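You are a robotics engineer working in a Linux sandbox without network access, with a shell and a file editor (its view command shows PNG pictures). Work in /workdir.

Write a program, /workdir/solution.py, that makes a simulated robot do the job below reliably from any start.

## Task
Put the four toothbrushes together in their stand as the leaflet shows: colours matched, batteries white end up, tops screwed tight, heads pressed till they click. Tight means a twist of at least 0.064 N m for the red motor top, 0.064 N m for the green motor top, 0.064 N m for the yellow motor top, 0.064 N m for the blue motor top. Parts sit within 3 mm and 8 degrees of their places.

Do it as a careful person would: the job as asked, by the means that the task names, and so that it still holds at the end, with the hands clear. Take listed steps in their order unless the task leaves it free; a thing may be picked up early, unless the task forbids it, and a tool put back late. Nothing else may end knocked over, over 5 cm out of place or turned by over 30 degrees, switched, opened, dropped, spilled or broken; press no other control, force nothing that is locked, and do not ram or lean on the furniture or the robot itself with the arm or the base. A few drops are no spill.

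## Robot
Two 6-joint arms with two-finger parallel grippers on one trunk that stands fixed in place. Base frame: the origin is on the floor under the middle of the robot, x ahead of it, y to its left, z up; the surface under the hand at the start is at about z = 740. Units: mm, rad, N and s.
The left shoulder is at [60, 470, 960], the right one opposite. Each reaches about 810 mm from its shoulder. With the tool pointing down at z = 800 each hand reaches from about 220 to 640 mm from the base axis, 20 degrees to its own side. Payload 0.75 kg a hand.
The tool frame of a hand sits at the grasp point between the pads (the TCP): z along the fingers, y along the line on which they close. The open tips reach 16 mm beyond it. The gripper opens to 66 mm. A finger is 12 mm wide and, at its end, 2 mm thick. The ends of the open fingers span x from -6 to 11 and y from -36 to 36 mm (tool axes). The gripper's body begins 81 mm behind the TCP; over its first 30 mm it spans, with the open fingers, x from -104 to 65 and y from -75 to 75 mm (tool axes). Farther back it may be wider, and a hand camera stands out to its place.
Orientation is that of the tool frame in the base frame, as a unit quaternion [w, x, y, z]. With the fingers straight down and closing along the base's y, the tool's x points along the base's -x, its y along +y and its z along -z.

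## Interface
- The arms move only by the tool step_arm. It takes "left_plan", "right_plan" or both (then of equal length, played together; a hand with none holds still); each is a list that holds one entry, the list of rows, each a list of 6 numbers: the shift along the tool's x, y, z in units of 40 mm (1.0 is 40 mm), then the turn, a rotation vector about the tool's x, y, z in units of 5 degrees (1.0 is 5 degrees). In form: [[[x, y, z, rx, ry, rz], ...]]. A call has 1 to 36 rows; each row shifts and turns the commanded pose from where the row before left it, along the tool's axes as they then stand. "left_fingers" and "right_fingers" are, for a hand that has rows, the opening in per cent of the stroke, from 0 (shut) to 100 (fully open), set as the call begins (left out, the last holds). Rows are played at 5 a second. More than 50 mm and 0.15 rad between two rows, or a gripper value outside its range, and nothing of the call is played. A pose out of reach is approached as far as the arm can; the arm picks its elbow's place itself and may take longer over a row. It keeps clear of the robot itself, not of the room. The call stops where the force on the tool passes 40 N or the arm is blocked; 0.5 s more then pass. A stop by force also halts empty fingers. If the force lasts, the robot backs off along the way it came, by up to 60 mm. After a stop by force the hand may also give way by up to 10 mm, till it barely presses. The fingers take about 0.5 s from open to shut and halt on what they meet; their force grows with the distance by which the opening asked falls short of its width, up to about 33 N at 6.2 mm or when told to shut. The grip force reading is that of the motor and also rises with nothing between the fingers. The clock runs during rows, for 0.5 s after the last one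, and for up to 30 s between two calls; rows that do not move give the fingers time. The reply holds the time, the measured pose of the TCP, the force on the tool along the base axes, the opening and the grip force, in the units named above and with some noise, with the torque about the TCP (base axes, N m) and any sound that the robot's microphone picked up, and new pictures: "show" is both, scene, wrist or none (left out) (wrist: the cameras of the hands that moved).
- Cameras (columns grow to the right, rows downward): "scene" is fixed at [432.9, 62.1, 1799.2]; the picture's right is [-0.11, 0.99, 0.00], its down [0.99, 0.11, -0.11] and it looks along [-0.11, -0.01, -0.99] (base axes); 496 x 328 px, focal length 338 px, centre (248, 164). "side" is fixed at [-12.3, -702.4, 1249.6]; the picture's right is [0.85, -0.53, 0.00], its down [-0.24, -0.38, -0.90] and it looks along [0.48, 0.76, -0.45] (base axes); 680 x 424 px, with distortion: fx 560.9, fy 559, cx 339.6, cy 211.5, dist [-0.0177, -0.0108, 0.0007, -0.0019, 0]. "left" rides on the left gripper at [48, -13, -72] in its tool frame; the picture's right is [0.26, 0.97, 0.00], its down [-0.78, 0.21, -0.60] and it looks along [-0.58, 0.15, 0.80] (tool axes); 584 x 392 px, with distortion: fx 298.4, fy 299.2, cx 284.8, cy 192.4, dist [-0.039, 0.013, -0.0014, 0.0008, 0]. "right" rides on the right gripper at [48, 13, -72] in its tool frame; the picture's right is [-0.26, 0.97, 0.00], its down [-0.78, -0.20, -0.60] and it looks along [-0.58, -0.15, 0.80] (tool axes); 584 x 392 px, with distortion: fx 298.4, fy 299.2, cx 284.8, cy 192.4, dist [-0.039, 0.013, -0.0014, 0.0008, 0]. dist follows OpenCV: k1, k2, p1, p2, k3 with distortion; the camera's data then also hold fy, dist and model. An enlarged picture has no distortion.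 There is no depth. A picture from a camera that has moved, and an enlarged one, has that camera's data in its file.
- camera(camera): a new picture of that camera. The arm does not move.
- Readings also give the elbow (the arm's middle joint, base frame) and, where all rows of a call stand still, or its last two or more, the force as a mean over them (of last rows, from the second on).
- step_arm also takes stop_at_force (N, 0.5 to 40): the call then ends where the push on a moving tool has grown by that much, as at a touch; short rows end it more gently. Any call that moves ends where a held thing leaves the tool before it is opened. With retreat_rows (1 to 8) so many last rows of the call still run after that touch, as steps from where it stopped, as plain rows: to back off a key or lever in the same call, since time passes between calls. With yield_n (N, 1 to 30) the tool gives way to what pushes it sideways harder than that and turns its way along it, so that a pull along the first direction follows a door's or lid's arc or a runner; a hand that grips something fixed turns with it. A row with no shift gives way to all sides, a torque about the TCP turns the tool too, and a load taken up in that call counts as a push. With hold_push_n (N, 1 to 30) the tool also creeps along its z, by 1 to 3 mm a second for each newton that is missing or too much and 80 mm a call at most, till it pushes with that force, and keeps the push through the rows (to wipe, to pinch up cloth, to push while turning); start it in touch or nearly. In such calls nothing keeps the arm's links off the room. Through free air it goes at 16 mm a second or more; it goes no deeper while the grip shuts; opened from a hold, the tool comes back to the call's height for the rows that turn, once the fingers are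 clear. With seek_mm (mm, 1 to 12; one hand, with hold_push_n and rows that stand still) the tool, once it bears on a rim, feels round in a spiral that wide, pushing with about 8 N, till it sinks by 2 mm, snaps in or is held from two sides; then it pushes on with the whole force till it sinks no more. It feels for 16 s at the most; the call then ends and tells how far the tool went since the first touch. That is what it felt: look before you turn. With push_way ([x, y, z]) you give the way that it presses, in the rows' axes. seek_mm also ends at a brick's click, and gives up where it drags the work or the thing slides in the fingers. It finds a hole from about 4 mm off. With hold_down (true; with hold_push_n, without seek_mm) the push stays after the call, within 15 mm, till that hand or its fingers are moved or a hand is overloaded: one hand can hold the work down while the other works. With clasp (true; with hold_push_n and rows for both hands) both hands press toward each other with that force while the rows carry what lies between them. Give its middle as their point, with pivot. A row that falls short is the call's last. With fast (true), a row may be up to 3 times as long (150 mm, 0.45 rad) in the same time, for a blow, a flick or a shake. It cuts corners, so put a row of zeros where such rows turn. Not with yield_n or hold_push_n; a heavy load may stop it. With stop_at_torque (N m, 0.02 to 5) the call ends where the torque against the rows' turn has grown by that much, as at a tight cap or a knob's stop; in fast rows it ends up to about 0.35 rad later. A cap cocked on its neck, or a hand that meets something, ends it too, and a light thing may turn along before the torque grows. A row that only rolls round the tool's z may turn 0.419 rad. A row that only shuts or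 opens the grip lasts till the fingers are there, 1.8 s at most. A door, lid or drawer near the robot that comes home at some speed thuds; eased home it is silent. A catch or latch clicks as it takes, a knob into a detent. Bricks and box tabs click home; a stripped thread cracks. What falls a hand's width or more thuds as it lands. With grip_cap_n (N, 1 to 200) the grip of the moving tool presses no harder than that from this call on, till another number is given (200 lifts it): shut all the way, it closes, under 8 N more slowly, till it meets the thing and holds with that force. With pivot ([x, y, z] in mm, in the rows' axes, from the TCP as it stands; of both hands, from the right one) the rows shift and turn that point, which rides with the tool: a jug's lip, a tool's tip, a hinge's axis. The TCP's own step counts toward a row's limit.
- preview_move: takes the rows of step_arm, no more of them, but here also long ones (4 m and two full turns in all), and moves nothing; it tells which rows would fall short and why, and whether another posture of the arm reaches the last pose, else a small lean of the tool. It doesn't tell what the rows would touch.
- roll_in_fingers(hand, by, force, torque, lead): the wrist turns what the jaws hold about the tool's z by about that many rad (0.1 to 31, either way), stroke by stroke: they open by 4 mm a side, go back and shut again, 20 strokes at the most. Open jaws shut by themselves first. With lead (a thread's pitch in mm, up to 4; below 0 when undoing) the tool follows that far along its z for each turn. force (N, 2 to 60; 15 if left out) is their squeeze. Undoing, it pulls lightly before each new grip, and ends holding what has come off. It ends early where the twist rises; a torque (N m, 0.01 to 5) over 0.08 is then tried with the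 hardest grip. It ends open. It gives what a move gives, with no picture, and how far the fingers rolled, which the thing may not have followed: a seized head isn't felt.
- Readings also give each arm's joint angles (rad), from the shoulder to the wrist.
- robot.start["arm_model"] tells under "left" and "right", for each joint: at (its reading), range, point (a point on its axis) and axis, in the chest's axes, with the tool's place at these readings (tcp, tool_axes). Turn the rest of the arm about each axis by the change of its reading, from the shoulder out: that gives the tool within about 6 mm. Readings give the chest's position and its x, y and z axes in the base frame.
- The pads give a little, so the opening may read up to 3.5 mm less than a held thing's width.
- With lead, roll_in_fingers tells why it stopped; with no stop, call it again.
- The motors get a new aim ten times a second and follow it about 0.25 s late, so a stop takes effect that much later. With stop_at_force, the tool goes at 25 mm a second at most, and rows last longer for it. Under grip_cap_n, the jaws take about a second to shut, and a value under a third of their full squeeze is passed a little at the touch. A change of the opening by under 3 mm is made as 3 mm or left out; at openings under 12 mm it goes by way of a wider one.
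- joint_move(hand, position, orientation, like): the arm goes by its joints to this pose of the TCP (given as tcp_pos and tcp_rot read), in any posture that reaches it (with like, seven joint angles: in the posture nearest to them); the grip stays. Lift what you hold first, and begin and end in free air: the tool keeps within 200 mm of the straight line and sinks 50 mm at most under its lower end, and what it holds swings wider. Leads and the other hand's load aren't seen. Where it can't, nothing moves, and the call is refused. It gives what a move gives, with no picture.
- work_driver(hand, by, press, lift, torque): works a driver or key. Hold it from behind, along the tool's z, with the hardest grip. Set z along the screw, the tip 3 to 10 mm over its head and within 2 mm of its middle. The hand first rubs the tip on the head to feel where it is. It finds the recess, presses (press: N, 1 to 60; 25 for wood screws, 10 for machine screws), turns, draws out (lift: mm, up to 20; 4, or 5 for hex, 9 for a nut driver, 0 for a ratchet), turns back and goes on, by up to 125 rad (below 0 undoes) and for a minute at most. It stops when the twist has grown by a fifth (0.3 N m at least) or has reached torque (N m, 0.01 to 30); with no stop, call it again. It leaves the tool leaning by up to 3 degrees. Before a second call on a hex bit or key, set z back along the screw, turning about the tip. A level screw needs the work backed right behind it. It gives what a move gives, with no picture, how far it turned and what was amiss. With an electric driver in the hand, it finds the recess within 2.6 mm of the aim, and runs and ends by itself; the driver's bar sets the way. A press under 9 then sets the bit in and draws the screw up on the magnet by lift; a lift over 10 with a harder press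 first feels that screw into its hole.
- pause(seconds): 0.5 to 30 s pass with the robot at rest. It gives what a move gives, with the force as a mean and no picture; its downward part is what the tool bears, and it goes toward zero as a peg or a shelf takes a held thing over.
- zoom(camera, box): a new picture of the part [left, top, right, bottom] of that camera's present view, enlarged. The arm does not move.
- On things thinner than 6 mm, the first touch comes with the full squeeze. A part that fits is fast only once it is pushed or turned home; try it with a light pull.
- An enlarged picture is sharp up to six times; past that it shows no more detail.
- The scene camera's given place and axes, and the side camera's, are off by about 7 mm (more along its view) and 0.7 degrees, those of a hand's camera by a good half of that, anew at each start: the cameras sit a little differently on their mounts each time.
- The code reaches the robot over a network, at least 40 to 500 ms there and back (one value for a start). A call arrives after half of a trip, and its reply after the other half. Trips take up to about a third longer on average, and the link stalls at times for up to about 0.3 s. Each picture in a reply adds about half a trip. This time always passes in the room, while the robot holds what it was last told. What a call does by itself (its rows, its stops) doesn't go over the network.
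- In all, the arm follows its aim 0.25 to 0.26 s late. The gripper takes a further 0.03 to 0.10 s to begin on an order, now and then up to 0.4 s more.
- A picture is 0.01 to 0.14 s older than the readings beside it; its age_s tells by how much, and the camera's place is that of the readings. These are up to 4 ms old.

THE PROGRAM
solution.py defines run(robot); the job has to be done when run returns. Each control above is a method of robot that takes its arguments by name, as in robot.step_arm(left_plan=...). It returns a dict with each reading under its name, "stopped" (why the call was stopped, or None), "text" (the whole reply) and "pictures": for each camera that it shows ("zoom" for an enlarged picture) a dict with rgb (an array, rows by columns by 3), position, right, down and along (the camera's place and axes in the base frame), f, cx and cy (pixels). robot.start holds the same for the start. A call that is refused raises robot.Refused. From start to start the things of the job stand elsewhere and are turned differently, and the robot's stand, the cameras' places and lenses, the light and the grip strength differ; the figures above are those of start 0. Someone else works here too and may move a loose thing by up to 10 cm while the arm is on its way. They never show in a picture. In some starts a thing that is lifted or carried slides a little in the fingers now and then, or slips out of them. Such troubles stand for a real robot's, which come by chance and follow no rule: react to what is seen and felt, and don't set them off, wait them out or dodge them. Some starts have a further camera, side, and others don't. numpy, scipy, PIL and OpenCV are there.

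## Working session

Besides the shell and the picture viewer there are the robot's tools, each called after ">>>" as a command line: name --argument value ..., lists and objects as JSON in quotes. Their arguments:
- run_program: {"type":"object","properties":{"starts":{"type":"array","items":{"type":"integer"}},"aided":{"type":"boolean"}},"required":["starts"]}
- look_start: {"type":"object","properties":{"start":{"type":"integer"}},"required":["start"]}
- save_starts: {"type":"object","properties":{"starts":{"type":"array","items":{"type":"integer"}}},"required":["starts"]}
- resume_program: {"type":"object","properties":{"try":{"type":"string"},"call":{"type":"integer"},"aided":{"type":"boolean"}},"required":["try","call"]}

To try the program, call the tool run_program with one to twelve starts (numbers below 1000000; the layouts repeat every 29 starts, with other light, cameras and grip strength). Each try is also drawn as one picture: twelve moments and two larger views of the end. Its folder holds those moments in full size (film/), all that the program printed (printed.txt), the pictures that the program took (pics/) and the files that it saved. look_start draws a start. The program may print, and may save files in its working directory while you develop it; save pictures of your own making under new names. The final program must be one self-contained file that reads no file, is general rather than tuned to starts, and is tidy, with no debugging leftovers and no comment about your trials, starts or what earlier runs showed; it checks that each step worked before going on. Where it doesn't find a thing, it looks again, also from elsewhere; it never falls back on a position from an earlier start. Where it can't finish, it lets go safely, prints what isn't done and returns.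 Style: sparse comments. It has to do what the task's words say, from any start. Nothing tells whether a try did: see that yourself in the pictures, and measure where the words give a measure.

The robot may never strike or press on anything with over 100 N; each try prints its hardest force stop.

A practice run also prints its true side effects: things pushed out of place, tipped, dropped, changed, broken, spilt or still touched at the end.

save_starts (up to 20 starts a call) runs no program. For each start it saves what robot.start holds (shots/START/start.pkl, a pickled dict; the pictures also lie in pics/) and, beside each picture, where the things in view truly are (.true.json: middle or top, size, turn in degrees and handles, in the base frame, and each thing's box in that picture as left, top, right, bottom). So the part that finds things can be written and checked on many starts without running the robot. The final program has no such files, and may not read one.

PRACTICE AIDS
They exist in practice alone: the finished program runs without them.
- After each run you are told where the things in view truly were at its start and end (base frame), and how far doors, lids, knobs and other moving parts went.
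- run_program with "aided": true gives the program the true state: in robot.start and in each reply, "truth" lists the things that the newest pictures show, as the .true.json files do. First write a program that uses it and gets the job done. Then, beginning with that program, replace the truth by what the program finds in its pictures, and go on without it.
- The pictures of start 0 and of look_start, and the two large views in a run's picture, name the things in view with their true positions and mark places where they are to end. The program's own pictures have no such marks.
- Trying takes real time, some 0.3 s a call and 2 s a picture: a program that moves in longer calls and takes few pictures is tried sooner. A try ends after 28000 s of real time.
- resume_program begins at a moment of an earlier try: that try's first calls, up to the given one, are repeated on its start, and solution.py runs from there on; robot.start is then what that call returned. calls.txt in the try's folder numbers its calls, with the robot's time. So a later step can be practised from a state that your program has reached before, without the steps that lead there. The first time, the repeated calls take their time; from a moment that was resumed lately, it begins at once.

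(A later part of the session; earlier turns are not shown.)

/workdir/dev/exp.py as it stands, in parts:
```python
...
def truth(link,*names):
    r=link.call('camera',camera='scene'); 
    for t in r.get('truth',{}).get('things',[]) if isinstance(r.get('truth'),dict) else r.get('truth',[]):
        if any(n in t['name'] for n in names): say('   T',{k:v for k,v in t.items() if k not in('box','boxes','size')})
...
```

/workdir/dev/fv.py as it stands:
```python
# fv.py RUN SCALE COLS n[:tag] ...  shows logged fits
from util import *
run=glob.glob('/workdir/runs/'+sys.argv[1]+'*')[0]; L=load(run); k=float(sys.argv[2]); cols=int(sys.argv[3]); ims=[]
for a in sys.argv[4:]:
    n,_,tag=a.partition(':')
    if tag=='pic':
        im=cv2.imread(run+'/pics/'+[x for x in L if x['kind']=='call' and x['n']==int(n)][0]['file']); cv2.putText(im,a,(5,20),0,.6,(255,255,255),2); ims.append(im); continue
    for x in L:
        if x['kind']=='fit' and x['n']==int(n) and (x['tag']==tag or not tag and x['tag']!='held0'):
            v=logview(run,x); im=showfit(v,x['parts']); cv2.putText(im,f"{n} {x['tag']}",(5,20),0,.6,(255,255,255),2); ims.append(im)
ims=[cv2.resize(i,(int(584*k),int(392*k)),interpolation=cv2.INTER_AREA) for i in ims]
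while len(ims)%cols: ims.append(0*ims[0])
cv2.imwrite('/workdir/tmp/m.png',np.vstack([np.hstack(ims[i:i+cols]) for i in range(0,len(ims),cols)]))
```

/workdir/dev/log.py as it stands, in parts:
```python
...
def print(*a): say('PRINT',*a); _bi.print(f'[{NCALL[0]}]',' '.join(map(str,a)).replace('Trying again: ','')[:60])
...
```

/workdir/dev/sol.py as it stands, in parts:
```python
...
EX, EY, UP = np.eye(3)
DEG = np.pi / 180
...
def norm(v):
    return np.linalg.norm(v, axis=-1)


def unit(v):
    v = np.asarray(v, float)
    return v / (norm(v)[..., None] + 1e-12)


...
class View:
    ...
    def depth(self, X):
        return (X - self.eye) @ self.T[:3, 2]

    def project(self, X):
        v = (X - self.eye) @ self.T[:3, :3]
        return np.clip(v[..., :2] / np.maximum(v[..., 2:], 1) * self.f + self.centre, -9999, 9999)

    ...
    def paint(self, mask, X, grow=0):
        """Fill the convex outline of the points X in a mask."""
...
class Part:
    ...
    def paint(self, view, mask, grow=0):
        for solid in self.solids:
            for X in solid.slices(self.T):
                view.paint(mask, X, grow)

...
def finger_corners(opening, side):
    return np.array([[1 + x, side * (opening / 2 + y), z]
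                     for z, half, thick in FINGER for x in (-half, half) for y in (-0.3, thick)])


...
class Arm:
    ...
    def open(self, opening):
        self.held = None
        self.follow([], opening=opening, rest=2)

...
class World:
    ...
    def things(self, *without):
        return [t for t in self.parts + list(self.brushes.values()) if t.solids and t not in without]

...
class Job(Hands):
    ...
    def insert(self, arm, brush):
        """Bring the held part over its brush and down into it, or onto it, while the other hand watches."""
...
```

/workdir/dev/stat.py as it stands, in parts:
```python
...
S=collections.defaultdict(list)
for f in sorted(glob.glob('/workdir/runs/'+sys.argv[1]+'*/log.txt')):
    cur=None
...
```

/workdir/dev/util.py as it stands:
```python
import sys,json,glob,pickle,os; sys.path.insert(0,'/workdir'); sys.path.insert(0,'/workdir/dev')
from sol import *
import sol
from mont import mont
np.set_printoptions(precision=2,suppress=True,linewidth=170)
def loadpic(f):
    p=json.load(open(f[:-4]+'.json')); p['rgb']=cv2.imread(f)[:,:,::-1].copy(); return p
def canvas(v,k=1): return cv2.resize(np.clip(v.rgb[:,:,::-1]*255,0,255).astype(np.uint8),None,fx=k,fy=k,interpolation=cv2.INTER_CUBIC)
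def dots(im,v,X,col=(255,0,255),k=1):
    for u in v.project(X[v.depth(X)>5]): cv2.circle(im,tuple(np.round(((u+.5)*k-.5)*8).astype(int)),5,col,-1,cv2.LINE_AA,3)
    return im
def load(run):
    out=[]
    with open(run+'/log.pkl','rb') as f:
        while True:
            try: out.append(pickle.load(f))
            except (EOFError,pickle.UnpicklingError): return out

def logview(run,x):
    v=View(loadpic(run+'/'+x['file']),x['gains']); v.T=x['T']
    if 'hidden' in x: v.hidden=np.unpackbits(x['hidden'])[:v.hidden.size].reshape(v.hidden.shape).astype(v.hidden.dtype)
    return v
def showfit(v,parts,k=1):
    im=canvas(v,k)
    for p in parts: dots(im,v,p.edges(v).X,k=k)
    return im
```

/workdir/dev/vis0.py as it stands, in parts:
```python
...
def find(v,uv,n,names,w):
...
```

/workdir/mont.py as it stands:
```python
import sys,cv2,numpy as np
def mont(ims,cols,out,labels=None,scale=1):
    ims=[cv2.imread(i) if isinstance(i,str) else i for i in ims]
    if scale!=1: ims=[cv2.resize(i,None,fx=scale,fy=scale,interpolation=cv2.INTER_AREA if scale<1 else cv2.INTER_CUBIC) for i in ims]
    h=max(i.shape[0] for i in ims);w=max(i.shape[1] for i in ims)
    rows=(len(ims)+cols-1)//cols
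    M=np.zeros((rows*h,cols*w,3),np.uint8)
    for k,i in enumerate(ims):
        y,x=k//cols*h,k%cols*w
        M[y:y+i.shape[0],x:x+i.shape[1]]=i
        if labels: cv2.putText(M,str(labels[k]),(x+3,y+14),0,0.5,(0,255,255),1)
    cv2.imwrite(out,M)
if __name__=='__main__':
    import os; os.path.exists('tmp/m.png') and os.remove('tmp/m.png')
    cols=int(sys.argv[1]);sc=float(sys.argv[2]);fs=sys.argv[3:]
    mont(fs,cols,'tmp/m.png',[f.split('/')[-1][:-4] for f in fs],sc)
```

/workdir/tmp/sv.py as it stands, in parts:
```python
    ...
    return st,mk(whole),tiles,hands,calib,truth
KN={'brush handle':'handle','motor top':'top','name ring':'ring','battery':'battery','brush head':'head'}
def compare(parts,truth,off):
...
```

View /workdir/tmp/m.png

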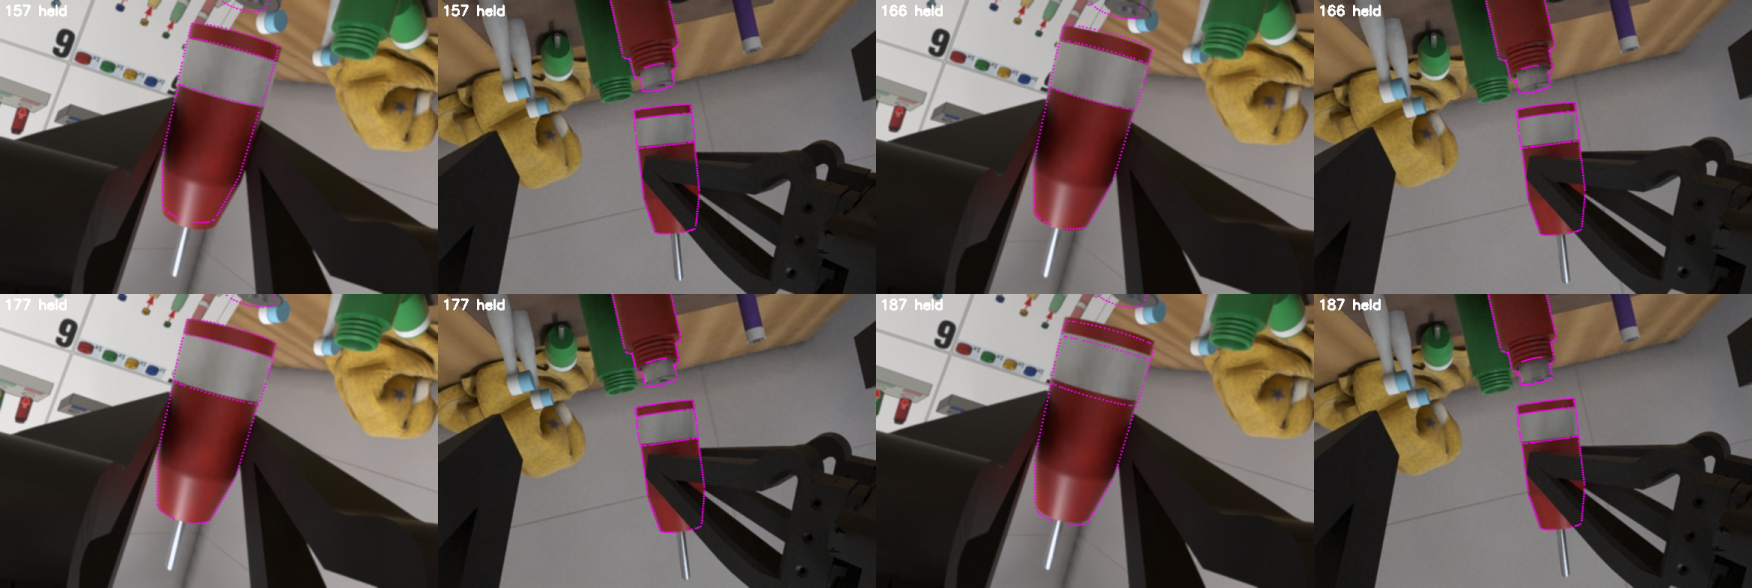

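```bash
cd /workdir && cat > dev/err.py <<'E'
import sys; sys.path.insert(0,'/workdir/dev')
from util import *
import collections
R=collections.defaultdict(list)
for run in sorted(glob.glob('/workdir/runs/'+sys.argv[1]+'_*')):
    L=load(run); truth={}; k=0; last=None
    for i,x in enumerate(L):
        if x['kind']=='call' and x['r'].get('truth'): truth[x['n']]=x['r']['truth']
        if x['kind']=='fit' and x['tag']=='held' and len(x['parts'])==2 and L[i-1]['kind']=='fit' and L[i-1]['tag']=='held':
            p,b=x['parts']; ts=truth.get(x['n'],[])+truth.get(x['n']-1,[])
            h=[t for t in ts if t['name']==b.colour+' brush handle']; c=[t for t in ts if p.kind in t['name'] and h and norm(np.subtract(t['centre'],h[0]['centre'])[:2])<25 and t['centre'][2]>835]
            if not h or not c or h[0]['centre'][2]>799: continue
            e=(p.middle-b.foot-40*UP)-(np.array(c[0]['centre'])-h[0]['centre'])
            los=unit((x['T'][:3,3]-b.foot)*[1,1,0]); first=L[i-1]['file'].find('zoom')<0
            R[p.kind,first].append([e@los,e@np.cross(UP,los),e[2]])
            if len(sys.argv)>2 and p.kind==sys.argv[2]: print(run[-8:],x['n'],first,np.round(R[p.kind,first][-1],1))
for k,v in R.items():
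    v=np.array(v); print(k,len(v),'mean',v.mean(0).round(2),'sd',v.std(0).round(2),'p90',np.percentile(abs(v),90,axis=0).round(1))
E
python3 dev/err.py 032
```

```text
('battery', True) 40 mean [0.21 0.04 0.64] sd [2.06 1.21 2.06] p90 [2.4 1.3 1.3]
('battery', False) 53 mean [-0.4  -0.2  -1.66] sd [1.83 1.46 4.66] p90 [ 3.1  2.7 11.2]
('top', True) 9 mean [ 0.86 -0.99  0.17] sd [1.86 0.57 0.48] p90 [3.1 1.5 0.6]
('top', False) 34 mean [-2.45  1.05 -1.09] sd [3.71 5.87 1.4 ] p90 [7.2 6.4 2.3]
```

```bash
cd /workdir && python3 dev/err.py 032 top | awk '{printf "%s; ", $0} END{print ""}' | sed 's/start//g; s/False/f/g; s/True/T/g; s/  */ /g' | cut -c1-1500; echo; awk '/MOUNT bat/{c++} c==1' runs/032_start30/log.txt | grep -E "plan |held|bear|draw|watch|align" | cut -c1-175 | head -24
```

```text
112 170 T [ 1.8 -1.4 -0.3]; 112 174 f [-1.7 -1. -0.8]; 112 184 f [ 0.5 6.4 -2.1]; 112 194 f [ 0.7 18.3 -2.1]; 112 204 f [ 3.5 19.2 -4.8]; 112 210 f [ 3.4 19.9 -5.3]; 112 215 T [ 2.6 -1.3 0.2]; 112 219 f [-2.2 -1. -0.3]; 112 228 f [-2.7 -0.3 -0.5]; 112 237 f [-2.1 -0.2 -0.7]; 112 246 f [-1.9 -0.2 -0.8]; 112 251 f [-1.8 -0.5 2.3]; _30 250 T [2.1 0.2 0.4]; _30 254 f [ 0.4 0.3 -1.2]; _30 262 f [ 1. -6.4 -0. ]; _60 148 T [ 0.2 -0.5 1.4]; _60 152 f [ 2.9 -0.3 -0.3]; _60 161 f [ 3.6 -0.9 0.3]; _74 157 T [ 3.4 -1.5 0. ]; _74 161 f [ 1. -1. 0.4]; _74 171 f [ 1.4 -0.7 0.9]; _74 178 f [-0.5 0. -0. ]; _90 153 T [-0.8 -1.6 -0.2]; _90 157 f [-3.2 -1.2 -1.1]; _90 166 f [-4. -1.1 -1.1]; _90 177 f [-4.8 -1.6 -0.9]; _90 187 f [-3.8 -0.7 -0.5]; _90 196 f [-5.1 -0.8 -2. ]; _90 221 T [ 0.1 -1.3 -0.2]; _90 225 f [-1.2 -2.5 -1.1]; _90 235 f [-5.6 -0.6 -2.3]; _90 245 f [-8.1 -0.8 -2.2]; _90 254 f [-9.9 -0.6 -2.3]; _90 264 f [-10.7 -1.6 -2.1]; _90 300 T [-3. -0.5 0.1]; _90 304 f [-6.2 -0.6 -1.8]; _90 313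 f [-6.9 -0.1 -1.5]; _90 325 f [-7.3 -0.9 -0.6]; _90 334 f [-6.6 0.1 -1.3]; _90 343 f [-3.9 -0.8 -0.4]; _96 153 T [ 1.4 -1.1 0.1]; _96 157 f [-1.1 -0.7 -0.3]; _96 162 f [-1. -1.6 -0.4]; ('battery', T) 40 mean [0.21 0.04 0.64] sd [2.06 1.21 2.06] p90 [2.4 1.3 1.3]; ('battery', f) 53 mean [-0.4 -0.2 -1.66] sd [1.83 1.46 4.66] p90 [ 3.1 2.7 11.2]; ('top', T) 9 mean [ 0.86 -0.99 0.17] sd [1.86 0.57 0.48] p90 [3.1 1.5 0.6]; ('top', f) 34 mean [-2.45 1.05 -1.09] sd [3.71 5.87 1.4 ] p90 [7.2 6.4 2.3]; 

[95 251s]  plan battery right cost 7.45 take -80 give -80 open 24.20 tip s 34.39 
[98 261s]  plan battery right cost 6.90 take -80 give -80 open 24.20 tip s 34.39 
[105 282s]   watch left from [ 12. 174.  63.]
[106 282s]   align left [0.2 0.6 1. ] right [0.1 0.4 0. ] [0.81, 0.0]
[106 282s]   held True foot [-1.2  1.1  8.1] turn [  4.4  -3.6 -17.1] [0.18, 0.17, 0.14, 0.16, 0.07, 0.14, 0.36, 0.13, 0.12, 0.38] TRUE [485.0, -24.0, 885.0] t1 y-2.0 mid [475
[106 282s]   draw way [0.3 1.  0. ] lean 10.00
[110 286s]   align left [-1.1 -2.3 -0.4] right [-0.7 -1.6  0. ] [0.76, 0.0]
[110 286s]   held True foot [ -8.2  -6.8 -16.6] turn [-11.7  22.   -5.2] [0.09, 0.05, 0.11, 0.06, 0.38, 0.33, 0.24, 0.22, 0.13, 0.22] TRUE [487.0, -21.0, 863.0] t16 y14.0 mid 
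[113 296s]   bear 2.50  moved [-1.6 -5.7  3.9] foot [ 1.2  0.9 83.5] F [4.6, 7.6, 4.7] Tq [0.44, -0.03, -0.29]
[114 304s]   bear 4 3 moved [ 3.8 -8.  -0.4] foot [ 5.  -7.4 83. ] F [1.5, 4.9, 6.8] Tq [0.11, 0.76, -0.22]
[119 309s]   align left [ 0.2  0.3 -0.2] right [0.2 0.2 0. ] [0.9, 0.0]
[119 309s]   held True foot [ 1.9  0.  -0.3] turn [ 2.7 -0.   5.5] [0.5, 0.06, 0.07, 0.42, 0.17, 0.08, 0.36, 0.31, 0.36, 0.28] TRUE [485.0, -23.0, 886.0] t17 y19.0 mid [482.8 
[122 319s]   bear 2.50  moved [-0.2 -7.6 -0.2] foot [ 2.4 -1.  79.3] F [0.4, 1.1, 7.4] Tq [0.02, 0.55, -0.08]
[123 328s]   bear 4 3 moved [-5.9 -5.9  1.3] foot [-3.4 -5.2 81. ] F [-0.1, 0.2, 13.8] Tq [-0.5, 1.53, 0.11]
[128 333s]   align left [-0.1 -0.3  0.1] right [-0.  -0.2  0. ] [0.9, 0.0]
[128 333s]   held True foot [-1.5 -0.6 -0.2] turn [-1.5  2.7  0.4] [0.67, 0.24] TRUE [478.0, -16.0, 883.0] t18 y15.0 mid [474.5 -37.7 871.4]
[132 344s]   bear 2.50  moved [-0.6 -5.3  5.1] foot [ 1.   1.8 85.1] F [4.7, 8.4, 4.5] Tq [0.37, 0.37, -0.41]
[133 355s]    > ['the right tool went since the first touch: [2.9, 5.7, -9.4]', 'stopped in row 3 (right hand): it sank and bears again, or is held from two sides; the command
[133 355s]   bear 4 3 moved [ 3.2  5.5 -9.1] foot [ 0.3  5.9 74.1] F [0.0, -0.5, 0.9] Tq [-0.13, 0.18, 0.08]
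[138 359s]   align left [ 0.1  0.1 -0.3] right [0.1 0.1 0. ] [0.91, 0.0]
[138 359s]   held True foot [-0.5 -0.5 -0.5] turn [-0.5  1.  -0. ] [0.55, 0.0, 0.06, 0.21, 0.2, 0.18, 0.27, 0.33, 0.22, 0.21] TRUE [481.0, -18.0, 881.0] t20 y14.0 mid [478.5 -
[142 370s]   bear 2.50  moved [-2.3 -4.8  6.9] foot [ 1.1  1.5 87.1] F [5.2, 9.7, 5.4] Tq [0.44, 0.28, -0.47]
[143 382s]    > ['the right tool went since the first touch: [6.0, -3.5, -9.8]', 'stopped in row 3 (right hand): it sank and bears again, or is held from two sides; the comman
[143 382s]   bear 4 3 moved [ 6.3 -3.5 -9.7] foot [ 2.7 -2.9 75.2] F [0.8, -0.5, 1.0] Tq [-0.12, 0.14, 0.09]
```

```bash
cd /workdir && grep -n "doubt" src/*.py | grep -v -E "45_eyes|70_job" | cut -c1-170; sed -n '/^def slides/,$p' src/50_finding.py; python3 dev/fv.py 032_start30 0.7 4 106 110 119 128
```

```text
src/20_vision.py:38:        self.gains, self.doubt = gains, 1.5
src/30_parts.py:204:            spread = np.array([view.doubt if len(views) > 1 else 1e-4] * 3 + [0.04])
def slides(arm, views, others):
    """Poses between the fingers that explain the colours in the views, the best first."""
    part, evidence, found = arm.held, Evidence(views, others), []
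    X, normals, names = part.surface()
    X, pad = X - part.length / 2 * UP, apply(arm.T, 9 * UP)
    for tip in np.arange(-96, 97, 12) * DEG:
        R = arm.T[:3, :3] @ rot_y(tip) @ arm.hold[:3, :3]
        reach = np.array([WIDTH[part.kind] / 2 + 3, part.length / 2 + 6])
        steps = grid(*np.c_[-reach, reach], 2.5)
        middles = pad + steps[:, :2] @ [np.cross(arm.T[:3, 1], R[:, 2]), R[:, 2]]
        score = np.prod([evidence.share(name, middles, X[names == name] @ R.T, normals[names == name] @ R.T)
                         for name in set(names)], 0)
        found += [(score[k], pose(R, middles[k] - part.length / 2 * R[:, 2])) for k in np.argsort(-score)[[0, 6]]]
    return [T for _, T in sorted(found, key=lambda guess: -guess[0])[:8]]
```

View /workdir/tmp/m.png

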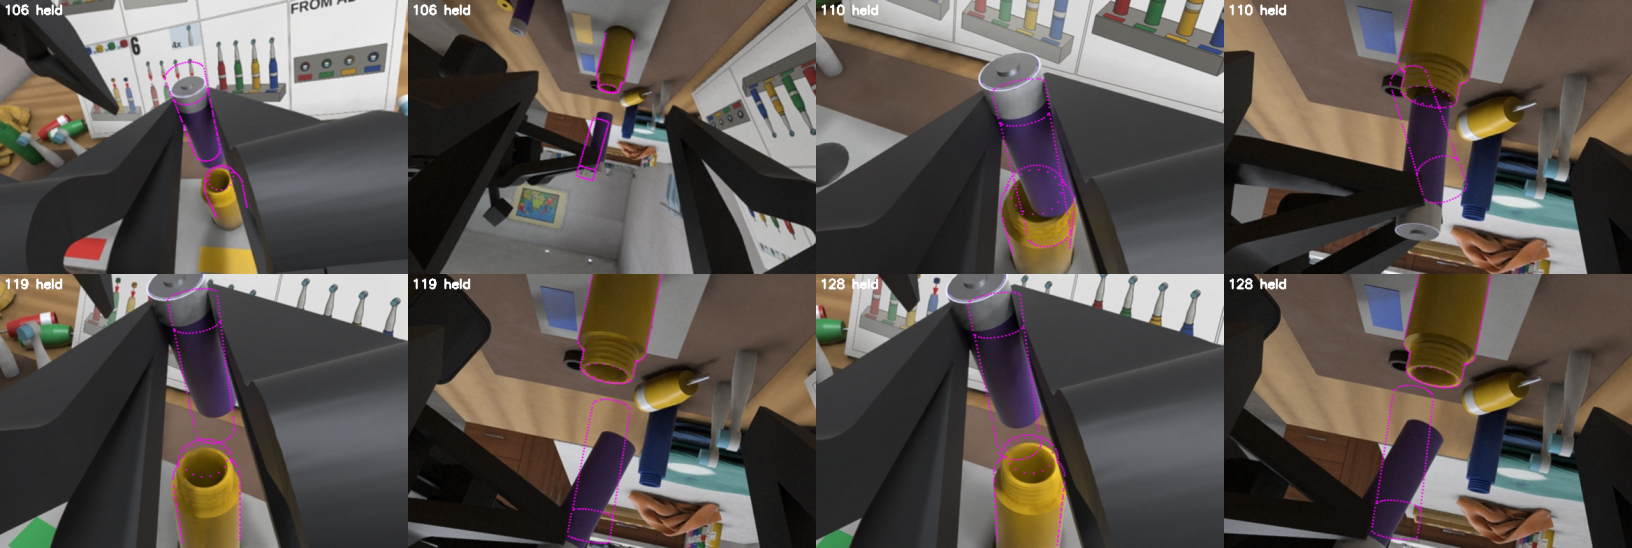

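```bash
cd /workdir && sed -n '/^class View/,/^def locate/p' src/20_vision.py | head -120; cat dev/util.py | head -40
```

```text
class View:
    """An undistorted picture, the pose of its camera and maps of the colours in it."""

    def __init__(self, picture, gains):
        rgb = picture['rgb']
        self.f = picture['f']
        self.centre = np.array([picture['cx'], picture['cy']]) - 0.5
        self.size = np.array(rgb.shape[1::-1])
        if 'dist' in picture:
            ideal = np.array([[self.f, 0, self.centre[0]], [0, self.f, self.centre[1]], [0, 0, 1]])
            real = ideal.copy()
            real[1, 1] = picture['fy']
            grid = cv2.initUndistortRectifyMap(real, np.array(picture['dist'], float), None, ideal,
                                               rgb.shape[1::-1], cv2.CV_32FC1)
            rgb = cv2.remap(rgb, *grid, cv2.INTER_CUBIC, borderMode=cv2.BORDER_REPLICATE)
        self.rgb = cv2.GaussianBlur(rgb.astype(np.float32), (0, 0), 0.7) * np.float32(gains / 255)
        self.T = self.given = camera_pose(picture)
        self.gains, self.doubt = gains, 1.5
        self.hidden = np.zeros(rgb.shape[:2], np.uint8)
        self.maps, self.slip, self.share = {}, np.zeros(3), 0

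    @property
    def eye(self):
        return self.T[:3, 3]

    def balance(self, grey):
        self.gains = self.gains * grey.mean() / grey
        self.rgb, self.maps = self.rgb * np.float32(grey.mean() / grey), {}

    def map(self, name):
        if name not in self.maps:
            hue, sat, val = cv2.split(cv2.cvtColor(self.rgb, cv2.COLOR_RGB2HSV))
            if name == 'light':
                m = ramp(sat, 0.24, 0.14) * ramp(val, 0.18, 0.28)
            else:
                middle, width, least = HUES[name]
                off = np.abs((hue - middle + 180) % 360 - 180)
                m = (ramp(off, width + 2.5, width - 2.5) * ramp(sat, least - 0.07, least + 0.07)
                     * ramp(val, 0.11, 0.16))
            self.maps[name] = m.astype(np.float32)
        return self.maps[name]

    def depth(self, X):
        return (X - self.eye) @ self.T[:3, 2]

    def project(self, X):
        v = (X - self.eye) @ self.T[:3, :3]
        return np.clip(v[..., :2] / np.maximum(v[..., 2:], 1) * self.f + self.centre, -9999, 9999)

    def cast(self, uv, z):
        """The points at height z that these pixels show."""
        ray = np.insert((np.asarray(uv) - self.centre) / self.f, 2, 1, -1) @ self.T[:3, :3].T
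        return self.eye + ray * (z - self.eye[2]) / np.minimum(ray[..., 2:], -1e-3)

    def frames(self, uv, margin):
        return ((uv > margin) & (uv < self.size - 1 - margin)).all(-1)

    def shows(self, uv, margin=3):
        return self.frames(uv, margin) & (self.at(self.hidden, uv) == 0)

    def at(self, image, uv):
        x, y = np.moveaxis(np.clip(uv + 0.5, 0, self.size - 1).astype(int), -1, 0)
        return image[y, x]

    def paint(self, mask, X, grow=0):
        """Fill the convex outline of the points X in a mask."""
        X = X[self.depth(X) > 4]
        if len(X) > 2:
            hull = cv2.convexHull(np.round(self.project(X) * 8).astype(np.int32))
            cv2.fillConvexPoly(mask, hull, 1, shift=3)
            if grow:
                cv2.polylines(mask, [hull], True, 1, int(2 * grow + 1), shift=3)


def camera_pose(picture):
    U, _, V = np.linalg.svd(np.array([picture['right'], picture['down'], picture['along']]).T)
    return pose(U @ V, picture['position'])


def sample(image, uv):
    return cv2.remap(image, uv.astype(np.float32), None, cv2.INTER_LINEAR,
                     borderMode=cv2.BORDER_REPLICATE)


class Edges:
    """Points on a model's edges: place, direction of the edge, the way out, the map inside."""

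    def __init__(self, pieces):
        pieces = [(X, t, out, np.full(len(X), name, 'U8')) for X, t, out, name in pieces]
        self.X, self.along, self.out, self.name = (
            np.concatenate([np.broadcast_to(p[k], p[0].shape) if k < 3 else p[k] for p in pieces])
            for k in range(4))

    def keep(self, chosen):
        self.X, self.along = self.X[chosen], self.along[chosen]
        self.out, self.name = self.out[chosen], self.name[chosen]
        return self

    def normals(self, eye):
        m = unit(np.cross(self.along, self.X - eye))
        return m * np.where(dot(m, self.out) < 0, -1, 1)[:, None]

    def search(self, view, reach, about):
        """Seek each edge within reach pixels. Gives the offsets of those that were found, their
        change with a twist of the model, and the number that should have been seen."""
        self.keep(view.shows(view.project(self.X), 4) & (view.depth(self.X) > 20))
        if not len(self.X):
            return np.zeros(0), np.zeros((0, 6)), 0
        uv, m = view.project(self.X), self.normals(view.eye)
        n = m @ view.T[:3, :2]
        scale = view.f / view.depth(self.X) / norm(n)
        n = unit(n)
        deep = int(np.clip(1.5 * scale.mean(), 3, 10))
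        t = np.arange(-int(reach) - deep, int(reach) + 4.0)
        lines = uv[:, None] + t[:, None] * n[:, None]
        beside = n[:, None, ::-1] * [1.5, -1.5]
        C = sum(sample(view.rgb, lines + k * beside) for k in (-1, 0, 1)) / 3
        F = np.zeros(lines.shape[:2], np.float32)
        for name in set(self.name):
            F[self.name == name] = shade(C[self.name == name], name)
import sys,json,glob,pickle,os; sys.path.insert(0,'/workdir'); sys.path.insert(0,'/workdir/dev')
from sol import *
import sol
from mont import mont
np.set_printoptions(precision=2,suppress=True,linewidth=170)
def loadpic(f):
    p=json.load(open(f[:-4]+'.json')); p['rgb']=cv2.imread(f)[:,:,::-1].copy(); return p
def canvas(v,k=1): return cv2.resize(np.clip(v.rgb[:,:,::-1]*255,0,255).astype(np.uint8),None,fx=k,fy=k,interpolation=cv2.INTER_CUBIC)
def dots(im,v,X,col=(255,0,255),k=1):
    for u in v.project(X[v.depth(X)>5]): cv2.circle(im,tuple(np.round(((u+.5)*k-.5)*8).astype(int)),5,col,-1,cv2.LINE_AA,3)
    return im
def load(run):
    out=[]
    with open(run+'/log.pkl','rb') as f:
        while True:
            try: out.append(pickle.load(f))
            except (EOFError,pickle.UnpicklingError): return out

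def logview(run,x):
    v=View(loadpic(run+'/'+x['file']),x['gains']); v.T=x['T']
    if 'hidden' in x: v.hidden=np.unpackbits(x['hidden'])[:v.hidden.size].reshape(v.hidden.shape).astype(v.hidden.dtype)
    return v
def showfit(v,parts,k=1):
    im=canvas(v,k)
    for p in parts: dots(im,v,p.edges(v).X,k=k)
    return im
```

```bash
cd /workdir && cat > tmp/a1.py <<'E'
import sys; sys.path.insert(0,'/workdir/dev')
from util import *
run='/workdir/runs/032_start30'; L=load(run)
st=sorted(glob.glob(run+'/state_*.pkl'),key=lambda f:int(f.split('_')[-1][:-4])); print(st)
d=pickle.load(open(st[1],'rb')); w=d['world']
x=[x for x in L if x['kind']=='fit' and x['n']==106][0]; v=logview(run,x); print('hidden',v.hidden.mean(),v.eye)
for o in w.things():
    m=np.zeros_like(v.hidden); o.paint(v,m,2)
    if m.mean()>.03: print(o,o.middle,v.depth(o.middle),norm(o.middle-v.eye),m.mean())
im=canvas(v); im[v.hidden>0,2]=160; cv2.imwrite('tmp/m.png',im)
E
python3 tmp/a1.py
```

```text
['/workdir/runs/032_start30/state_22.pkl', '/workdir/runs/032_start30/state_95.pkl', '/workdir/runs/032_start30/state_157.pkl', '/workdir/runs/032_start30/state_238.pkl', '/workdir/runs/032_start30/state_283.pkl', '/workdir/runs/032_start30/state_312.pkl']
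hidden 0.5906398518311434 [409.04 -68.92 954.47]
```

View /workdir/tmp/m.png

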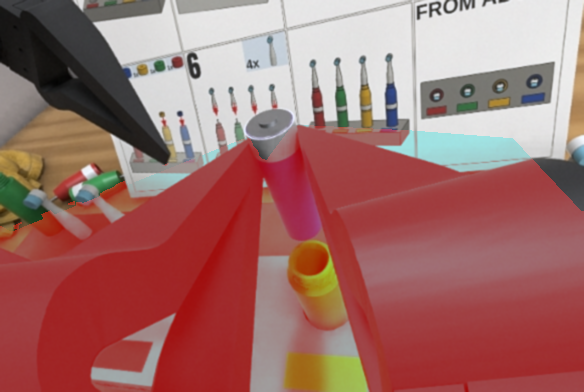

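```bash
cd /workdir && cat src/38_hand.py; sed -n '/^class Edges/,$p' src/20_vision.py | sed -n '36,110p'
```

```text
# ---------------------------------------------------------------- the hand's shape

FINGER = np.array([(16.5, 6.2, 2.2), (-32, 22, 21), (-48, 28, 24), (-74, 23, 24)])


def finger_corners(opening, side):
    return np.array([[1 + x, side * (opening / 2 + y), z]
                     for z, half, thick in FINGER for x in (-half, half) for y in (-0.3, thick)])


def finger_balls():
    balls, z = [], 15.3
    while z > -70:
        half, thick = (np.interp(-z, -FINGER[:, 0], FINGER[:, k]) for k in (1, 2))
        r = 0.55 * thick
        balls += [(1 + x, 0.57 * thick, z, r) for x in np.linspace(-1, 1, 3) * (half - 0.85 * r)]
        z -= 1.2 * r + 1.5
    return np.array(balls)


FINGER_BALLS = finger_balls()
BODY_BALLS = np.array([(x, y, -85, 17) for x in (-13, 13) for y in np.linspace(-61, 61, 9)]
                      + [(x, y, z, 19) for x, z in ((-93, -109), (-71, -120)) for y in (-9, 9)]
                      + [(-40, 0, -120, 16)] + [(0, 0, z, 31) for z in range(-110, -201, -18)])


def hand_balls(opening, sign):
    """The hand as balls in the tool's axes: rows of x, y, z and radius."""
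    finger = FINGER_BALLS + [0, opening / 2, 0, 0]
    camera = [(52, 14 * sign, -82, 13), (34, 12 * sign, -88, 8)]
    return np.vstack([finger, finger * [1, -1, 1, 1], camera, BODY_BALLS])
            F[self.name == name] = shade(C[self.name == name], name)
        inside = np.mean([F[:, deep - k:-3 - k] for k in range(2, deep + 1)], 0)
        step = np.sqrt(norm(C[:, deep + 1:-2] - C[:, deep - 1:-4]))
        step *= ramp(inside - F[:, deep + 2:-1] / 2 - F[:, deep + 3:] / 2, 0.04, 0.25)
        t = t[deep:-3]
        offset = t[np.argmax(step * np.exp(-0.3 * (t / reach) ** 2), 1)]
        for _ in range(2):
            across = offset[:, None] + np.arange(-2.5, 2.6, 0.5)
            C = sample(view.rgb, uv[:, None] + across[..., None] * n[:, None])
            inner, outer = C[:, :1], C[:, -1:]
            share = dot(C - outer, inner - outer) / (dot(inner - outer, inner - outer) + 1e-9)
            offset = offset + np.clip(np.clip(share, 0, 1).sum(1) / 2 - 2.75, -1, 1)
        found = (step.max(1) > 0.15) & view.shows(uv + offset[:, None] * n, 4)
        J = np.c_[m, np.cross(self.X - about, m)] * scale[:, None]
        return offset[found], J[found], len(uv)


def circle(centre, radius, axes=np.eye(3), count=24):
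    a = (np.arange(count) + 0.5) * 2 * np.pi / count
    out = np.outer(np.cos(a), axes[:, 0]) + np.outer(np.sin(a), axes[:, 1])
    return centre + radius * out, np.cross(axes[:, 2], out), out


def rectangle(T, x0, x1, y0, y1, z, spacing):
    sides = []
    corners = np.array([[x0, y0, z], [x1, y0, z], [x1, y1, z], [x0, y1, z]], float)
    for a, b in zip(corners, np.roll(corners, -1, 0)):
        t = np.linspace(0, 1, int(norm(b - a) / spacing) + 3)[1:-1, None]
        along = unit(b - a)
        sides.append((apply(T, a + t * (b - a)), T[:3, :3] @ along, T[:3, :3] @ np.cross(along, UP)))
    return sides


def robust(offset, spread):
    return (1 + (offset / spread) ** 2) ** -2.0
```

```bash
cd /workdir && cat > tmp/a1.py <<'E'
import sys; sys.path.insert(0,'/workdir/dev')
from util import *
for S in (30,0,10,66,90,4):
    L=load(f'/workdir/runs/032_start{S}')
    for side in('left','right'):
        x=[x for x in L if x['kind']=='view' and x['side']==side][-1]; print(S,side,x['camera'][:3,3],x['fix'][15:18],x['fix'][18:]/DEG)
run='/workdir/runs/032_start30'; L=load(run)
x=[x for x in L if x['kind']=='view' and x['n']==106][0]; v=logview(run,x); im=canvas(v)
v.T=x['camera']; print(x['width'])
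for side in(-1,1):
    X=finger_corners(x['width'],side); print(np.c_[X,v.depth(X),v.project(X)].round()[[0,1,2,3,6,7,10,11,14,15]].astype(int).tolist())
    m=np.zeros_like(v.hidden); v.paint(m,X); im[m>0,1+side]=200
cv2.imwrite('tmp/m.png',im)
E
python3 tmp/a1.py
```

```text
30 left [ 49.13 -12.4  -77.63] [ 0.57  2.46 -5.46] [-0.3   0.05 -0.01]
30 right [ 45.06  13.8  -70.17] [2.71 1.13 3.04] [ 0.25 -0.31 -0.3 ]
0 left [ 54.44 -11.26 -79.76] [  3.51   0.33 -10.11] [-0.19  0.03  0.03]
0 right [ 54.52  12.69 -76.25] [-2.05 -1.22 -6.84] [-0.21  0.51  0.36]
10 left [ 42.56  -8.41 -71.11] [3.25 6.48 4.93] [-0.74  0.19  0.05]
10 right [ 53.08  16.3  -76.96] [ 1.39 -1.06 -7.41] [0.35 0.07 0.05]
66 left [ 49.33 -12.11 -79.53] [ 1.16  3.85 -7.52] [-0.09 -0.33 -0.25]
66 right [ 55.33  15.35 -76.55] [ 1.14 -2.24 -8.13] [-0.58 -0.13 -0.09]
90 left [ 51.77 -14.63 -79.1 ] [-0.81  1.97 -7.77] [-0.14  0.29  0.21]
90 right [ 46.21   7.71 -67.8 ] [-5.68  0.59  4.67] [ 0.23 -0.23 -0.14]
4 left [ 47.54 -11.47 -68.55] [ 1.47 -0.56  3.54] [ 0.45 -0.42 -0.28]
4 right [ 52.26  10.32 -74.9 ] [-4.01 -0.34 -4.53] [ 0.13 -0.12  0.05]
12.9
[[-5, -6, 16, 102, 267, 168], [-5, -9, 16, 102, 260, 170], [7, -6, 16, 95, 256, 136], [7, -9, 16, 95, 249, 138], [23, -6, -32, 46, 199, 183], [23, -27, -32, 50, 81, 210], [29, -6, -48, 30, 136, 226], [29, -30, -48, 34, -54, 265], [24, -6, -74, 12, -58, 757], [24, -30, -74, 16, -419, 713]]
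[[-5, 6, 16, 100, 303, 160], [-5, 9, 16, 99, 310, 159], [7, 6, 16, 93, 294, 127], [7, 9, 16, 92, 302, 125], [23, 6, -32, 45, 275, 166], [23, 27, -32, 41, 423, 133], [29, 6, -48, 28, 252, 203], [29, 30, -48, 24, 535, 145], [24, 6, -74, 10, 227, 791], [24, 30, -74, 6, 1301, 920]]
```

View /workdir/tmp/m.png

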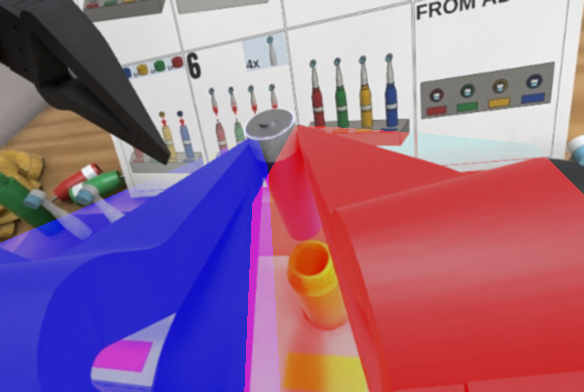

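```bash
cd /workdir && cat > tmp/a1.py <<'E'
import sys; sys.path.insert(0,'/workdir/dev')
from util import *
def slim(opening,side):
    F=[(16.5,6.2,0,2.2),(-32,15,8,18),(-48,20,9,24),(-74,20,12,24)]
    return np.array([[1+x,side*(opening/2+y),z] for z,h,a,b in F for x in(-h,h) for y in(a,b)])
ims=[]
for S in (30,0,10,60,90,4,36,96,112):
    run=f'/workdir/runs/032_start{S}'; L=load(run)
    x=[x for x in L if x['kind']=='view' and x['width']<15][0]; v=logview(run,x); im=canvas(v); im=np.clip(255*(im/255)**.6,0,255).astype(np.uint8)
    v.T=x['camera']
    for side in(-1,1):
        for X,c in((finger_corners(x['width'],side),(0,0,255)),(slim(x['width'],side),(0,255,0))):
            m=np.zeros_like(v.hidden); v.paint(m,X); cv2.drawContours(im,cv2.findContours(m,0,1)[0],-1,c,1)
    cv2.putText(im,f"{S} {x['camera'][:3,3].round()}",(5,20),0,.6,(255,255,0),2); ims.append(im[:,60:520])
cv2.imwrite('tmp/m.png',np.vstack([np.hstack(ims[i:i+3]) for i in(0,3,6)]))
E
python3 tmp/a1.py
```

```text
(no output)
```

View /workdir/tmp/m.png

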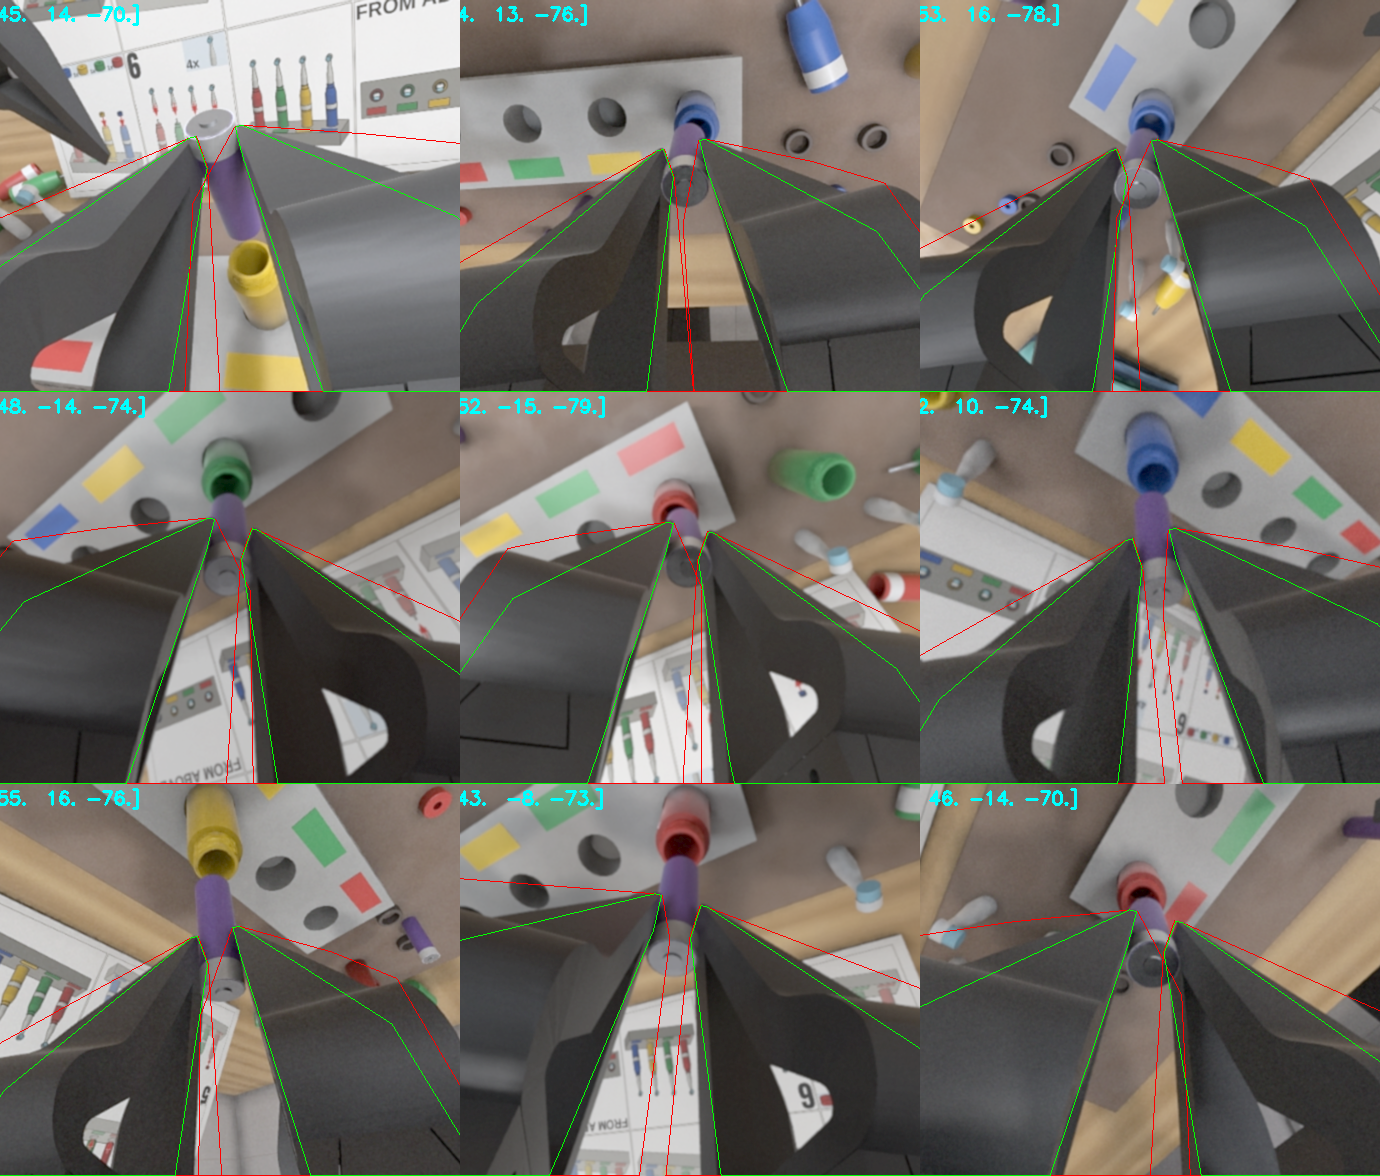

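```bash
cd /workdir && sed -n '/^\[8[0-9] /,/^\[10[0-9] .*survey/p' runs/032_start66/log.txt | cut -c1-190 | grep -v -E "view |settle" | tail -18; for s in 10 42; do echo; grep -B7 -A3 "stopped in row" runs/032_start$s/log.txt | grep -B7 -A3 -E "force on|N;| N " | grep -v "view " | cut -c1-170 | head -12; done
```

```text
[162 475s] === MOUNT handle green brush
[162 475s]  survey
[183 545s]  found 18 of 20 blue top[ 645 -242  754]t89 yellow top[ 564 -286  763]t91 green top[526 178 790]t0 red top[573 350 753]t90 blue handle[ 523 -291  790]t0 yellow handle[ 671 -240  7
[183 545s]  survey
[204 619s]  found 19 of 20 blue top[ 645 -243  753]t89 yellow top[ 564 -286  763]t90 green top[524 179 790]t0 red top[574 351 753]t90 blue handle[ 524 -293  790]t0 yellow handle[ 665 -240  7
[204 619s]  survey
[225 692s]  found 19 of 20 blue top[ 645 -243  754]t89 yellow top[ 564 -286  763]t91 green top[525 178 790]t0 red top[574 351 753]t90 blue handle[ 523 -292  790]t0 yellow handle[ 672 -239  7
[225 692s]  !! mount no handle for the green brush is to be found
[225 692s] PRINT Giving up: no handle for the green brush is to be found.
[225 692s] let_go
[225 692s]  put_away
[225 692s]   !! put_away there is no place for the green handle
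[225 692s]  put_away
[225 692s]   !! put_away there is no place for the green handle
[225 692s]  put_away
[225 692s]   !! put_away there is no place for the green handle
[225 692s] PRINT Stopped: a step failed every time.
[225 692s] END wall 1108.17 cpu 151.10

[218 596s] PRINT Trying again: the right hand does not get to its place.
[218 596s] let_go
[219 598s]  put_away
[219 598s]   set_down
[221 610s]    held True foot [-0.   2.3 28.1] turn [ 1.1 -0.1  4. ] [0.36, 0.37, 0.09, 0.05, 0.85, 0.67, 0.24, 0.15, 0.71]  mid [ 355.4 -373.1  853.5]
[222 610s]    held True foot [ 0.4 -0.1  0.1] turn [-0. -0. -0.] [0.86]  mid [ 355.8 -373.2  853.6]
[223 612s]    > ['stopped in row 6 (right hand): the force on the tool passed its limit at 49 N (the readings are from after the stop); the commanded pose is now the me']
[223 612s]    !! set_down stopped in row 6 (right hand): the force on the tool passed its limit at 49 N (the readings are from after the stop); the commanded pose is now 
[223 612s]   !! put_away stopped in row 6 (right hand): the force on the tool passed its limit at 49 N (the readings are from after the stop); the commanded pose is now t
[223 612s]  put_away
[223 612s]   !! put_away there is no place for the blue top
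[223 612s]  put_away

[243 617s] PRINT Giving up: the right hand does not get to its place.
[243 617s] let_go
[243 617s]  put_away
[243 617s]   set_down
[245 628s]    held True foot [-3.5 14.  23.8] turn [-99.1 -37.7   1.2] [0.14, 0.49, 0.64, 0.49, 0.37, 0.53, 0.17, 0.18, 0.34]  mid [ 342.1 -283.4  776.4]
[246 628s]    held True foot [-1.6  0.3 -0.1] turn [-0.  -0.1 -0.2] [0.66]  mid [ 340.6 -283.1  776.3]
[247 634s]    > ['stopped in row 19 (right hand): the force on the tool passed its limit at 51 N (the readings are from after the stop); the commanded pose is now the m']
[247 634s]    !! set_down stopped in row 19 (right hand): the force on the tool passed its limit at 51 N (the readings are from after the stop); the commanded pose is now
[247 634s]   !! put_away stopped in row 19 (right hand): the force on the tool passed its limit at 51 N (the readings are from after the stop); the commanded pose is now 
[248 635s]  put_away
[248 635s]   set_down
```

```bash
cd /workdir && grep -v -E "view |settle" runs/032_start66/log.txt | awk '/ insert/{c++} c>=2' | cut -c1-200 | head -24; python3 dev/fv.py 032_start66 0.6 4 $(grep -E " held " runs/032_start66/log.txt | tail -3 | head -2| sed 's/\[//' | cut -d' ' -f1)
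```

```text
[80 228s]  insert
[83 240s]   watch right from [   9. -177.   62.]
[84 240s]   held True foot [-3.5  1.5 -0. ] turn [ 0.1  3.4 -0.2] [0.47, 0.36, 0.39, 0.35, 0.21, 0.34, 0.02, 0.08, 0.14, 0.65] TRUE [482.0, 40.0, 850.0] t4 y-175.0 mid [500.2  36.4 850.3]
[84 240s]   draw way [1.  0.3 0. ] lean 7.00
[88 244s]   held True foot [-1.  -0.9  0.7] turn [-0.1  0.1 -0. ] [0.52, 0.43, 0.11, 0.12, 0.49, 0.49, 0.03, 0.5, 0.13, 0.7] TRUE [490.0, 36.0, 835.0] t7 y-175.0 mid [507.1  32.5 836. ]
[93 256s]   bear 2.50  moved [ -3.9  -0.9 -25.6] foot [2.1 1.4 1.7] F [-3.2, 5.4, 4.9] Tq [-0.02, 0.04, -0.11]
[94 258s]  insert
[97 271s]   watch right from [  10. -175.   64.]
[98 271s]   held True foot [-69.6  -0.3  85.8] turn [  2.6 100.9   3.2] [0.54, 0.37, 0.17, 0.13, 0.4, 0.22, 0.4, 0.68, 0.21, 0.64] TRUE [484.0, 39.0, 850.0] t4 y-172.0 mid [473.7  33.7 887.8]
[98 271s]   !! insert the green handle has slid too far in the fingers
[98 271s]  !! mount the green handle has slid too far in the fingers
[98 271s] PRINT Trying again: the green handle has slid too far in the fingers.
[98 271s] let_go
[98 271s]  put_away
[98 271s]   !! put_away there is no place for the green handle
[98 271s]  put_away
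[98 271s]   !! put_away there is no place for the green handle
[98 271s]  put_away
[98 271s]   !! put_away there is no place for the green handle
[98 271s] === MOUNT handle green brush
[98 271s]  survey
[107 308s]   > ['heard: thud, thud, thud']
[120 329s]  found 19 of 20 blue top[ 645 -242  754]t89 yellow top[ 564 -286  763]t91 green top[526 178 790]t0 red top[573 350 753]t90 blue handle[ 523 -291  790]t0 yellow handle[ 671 -240  780]t1 red 
[120 329s]  survey
```

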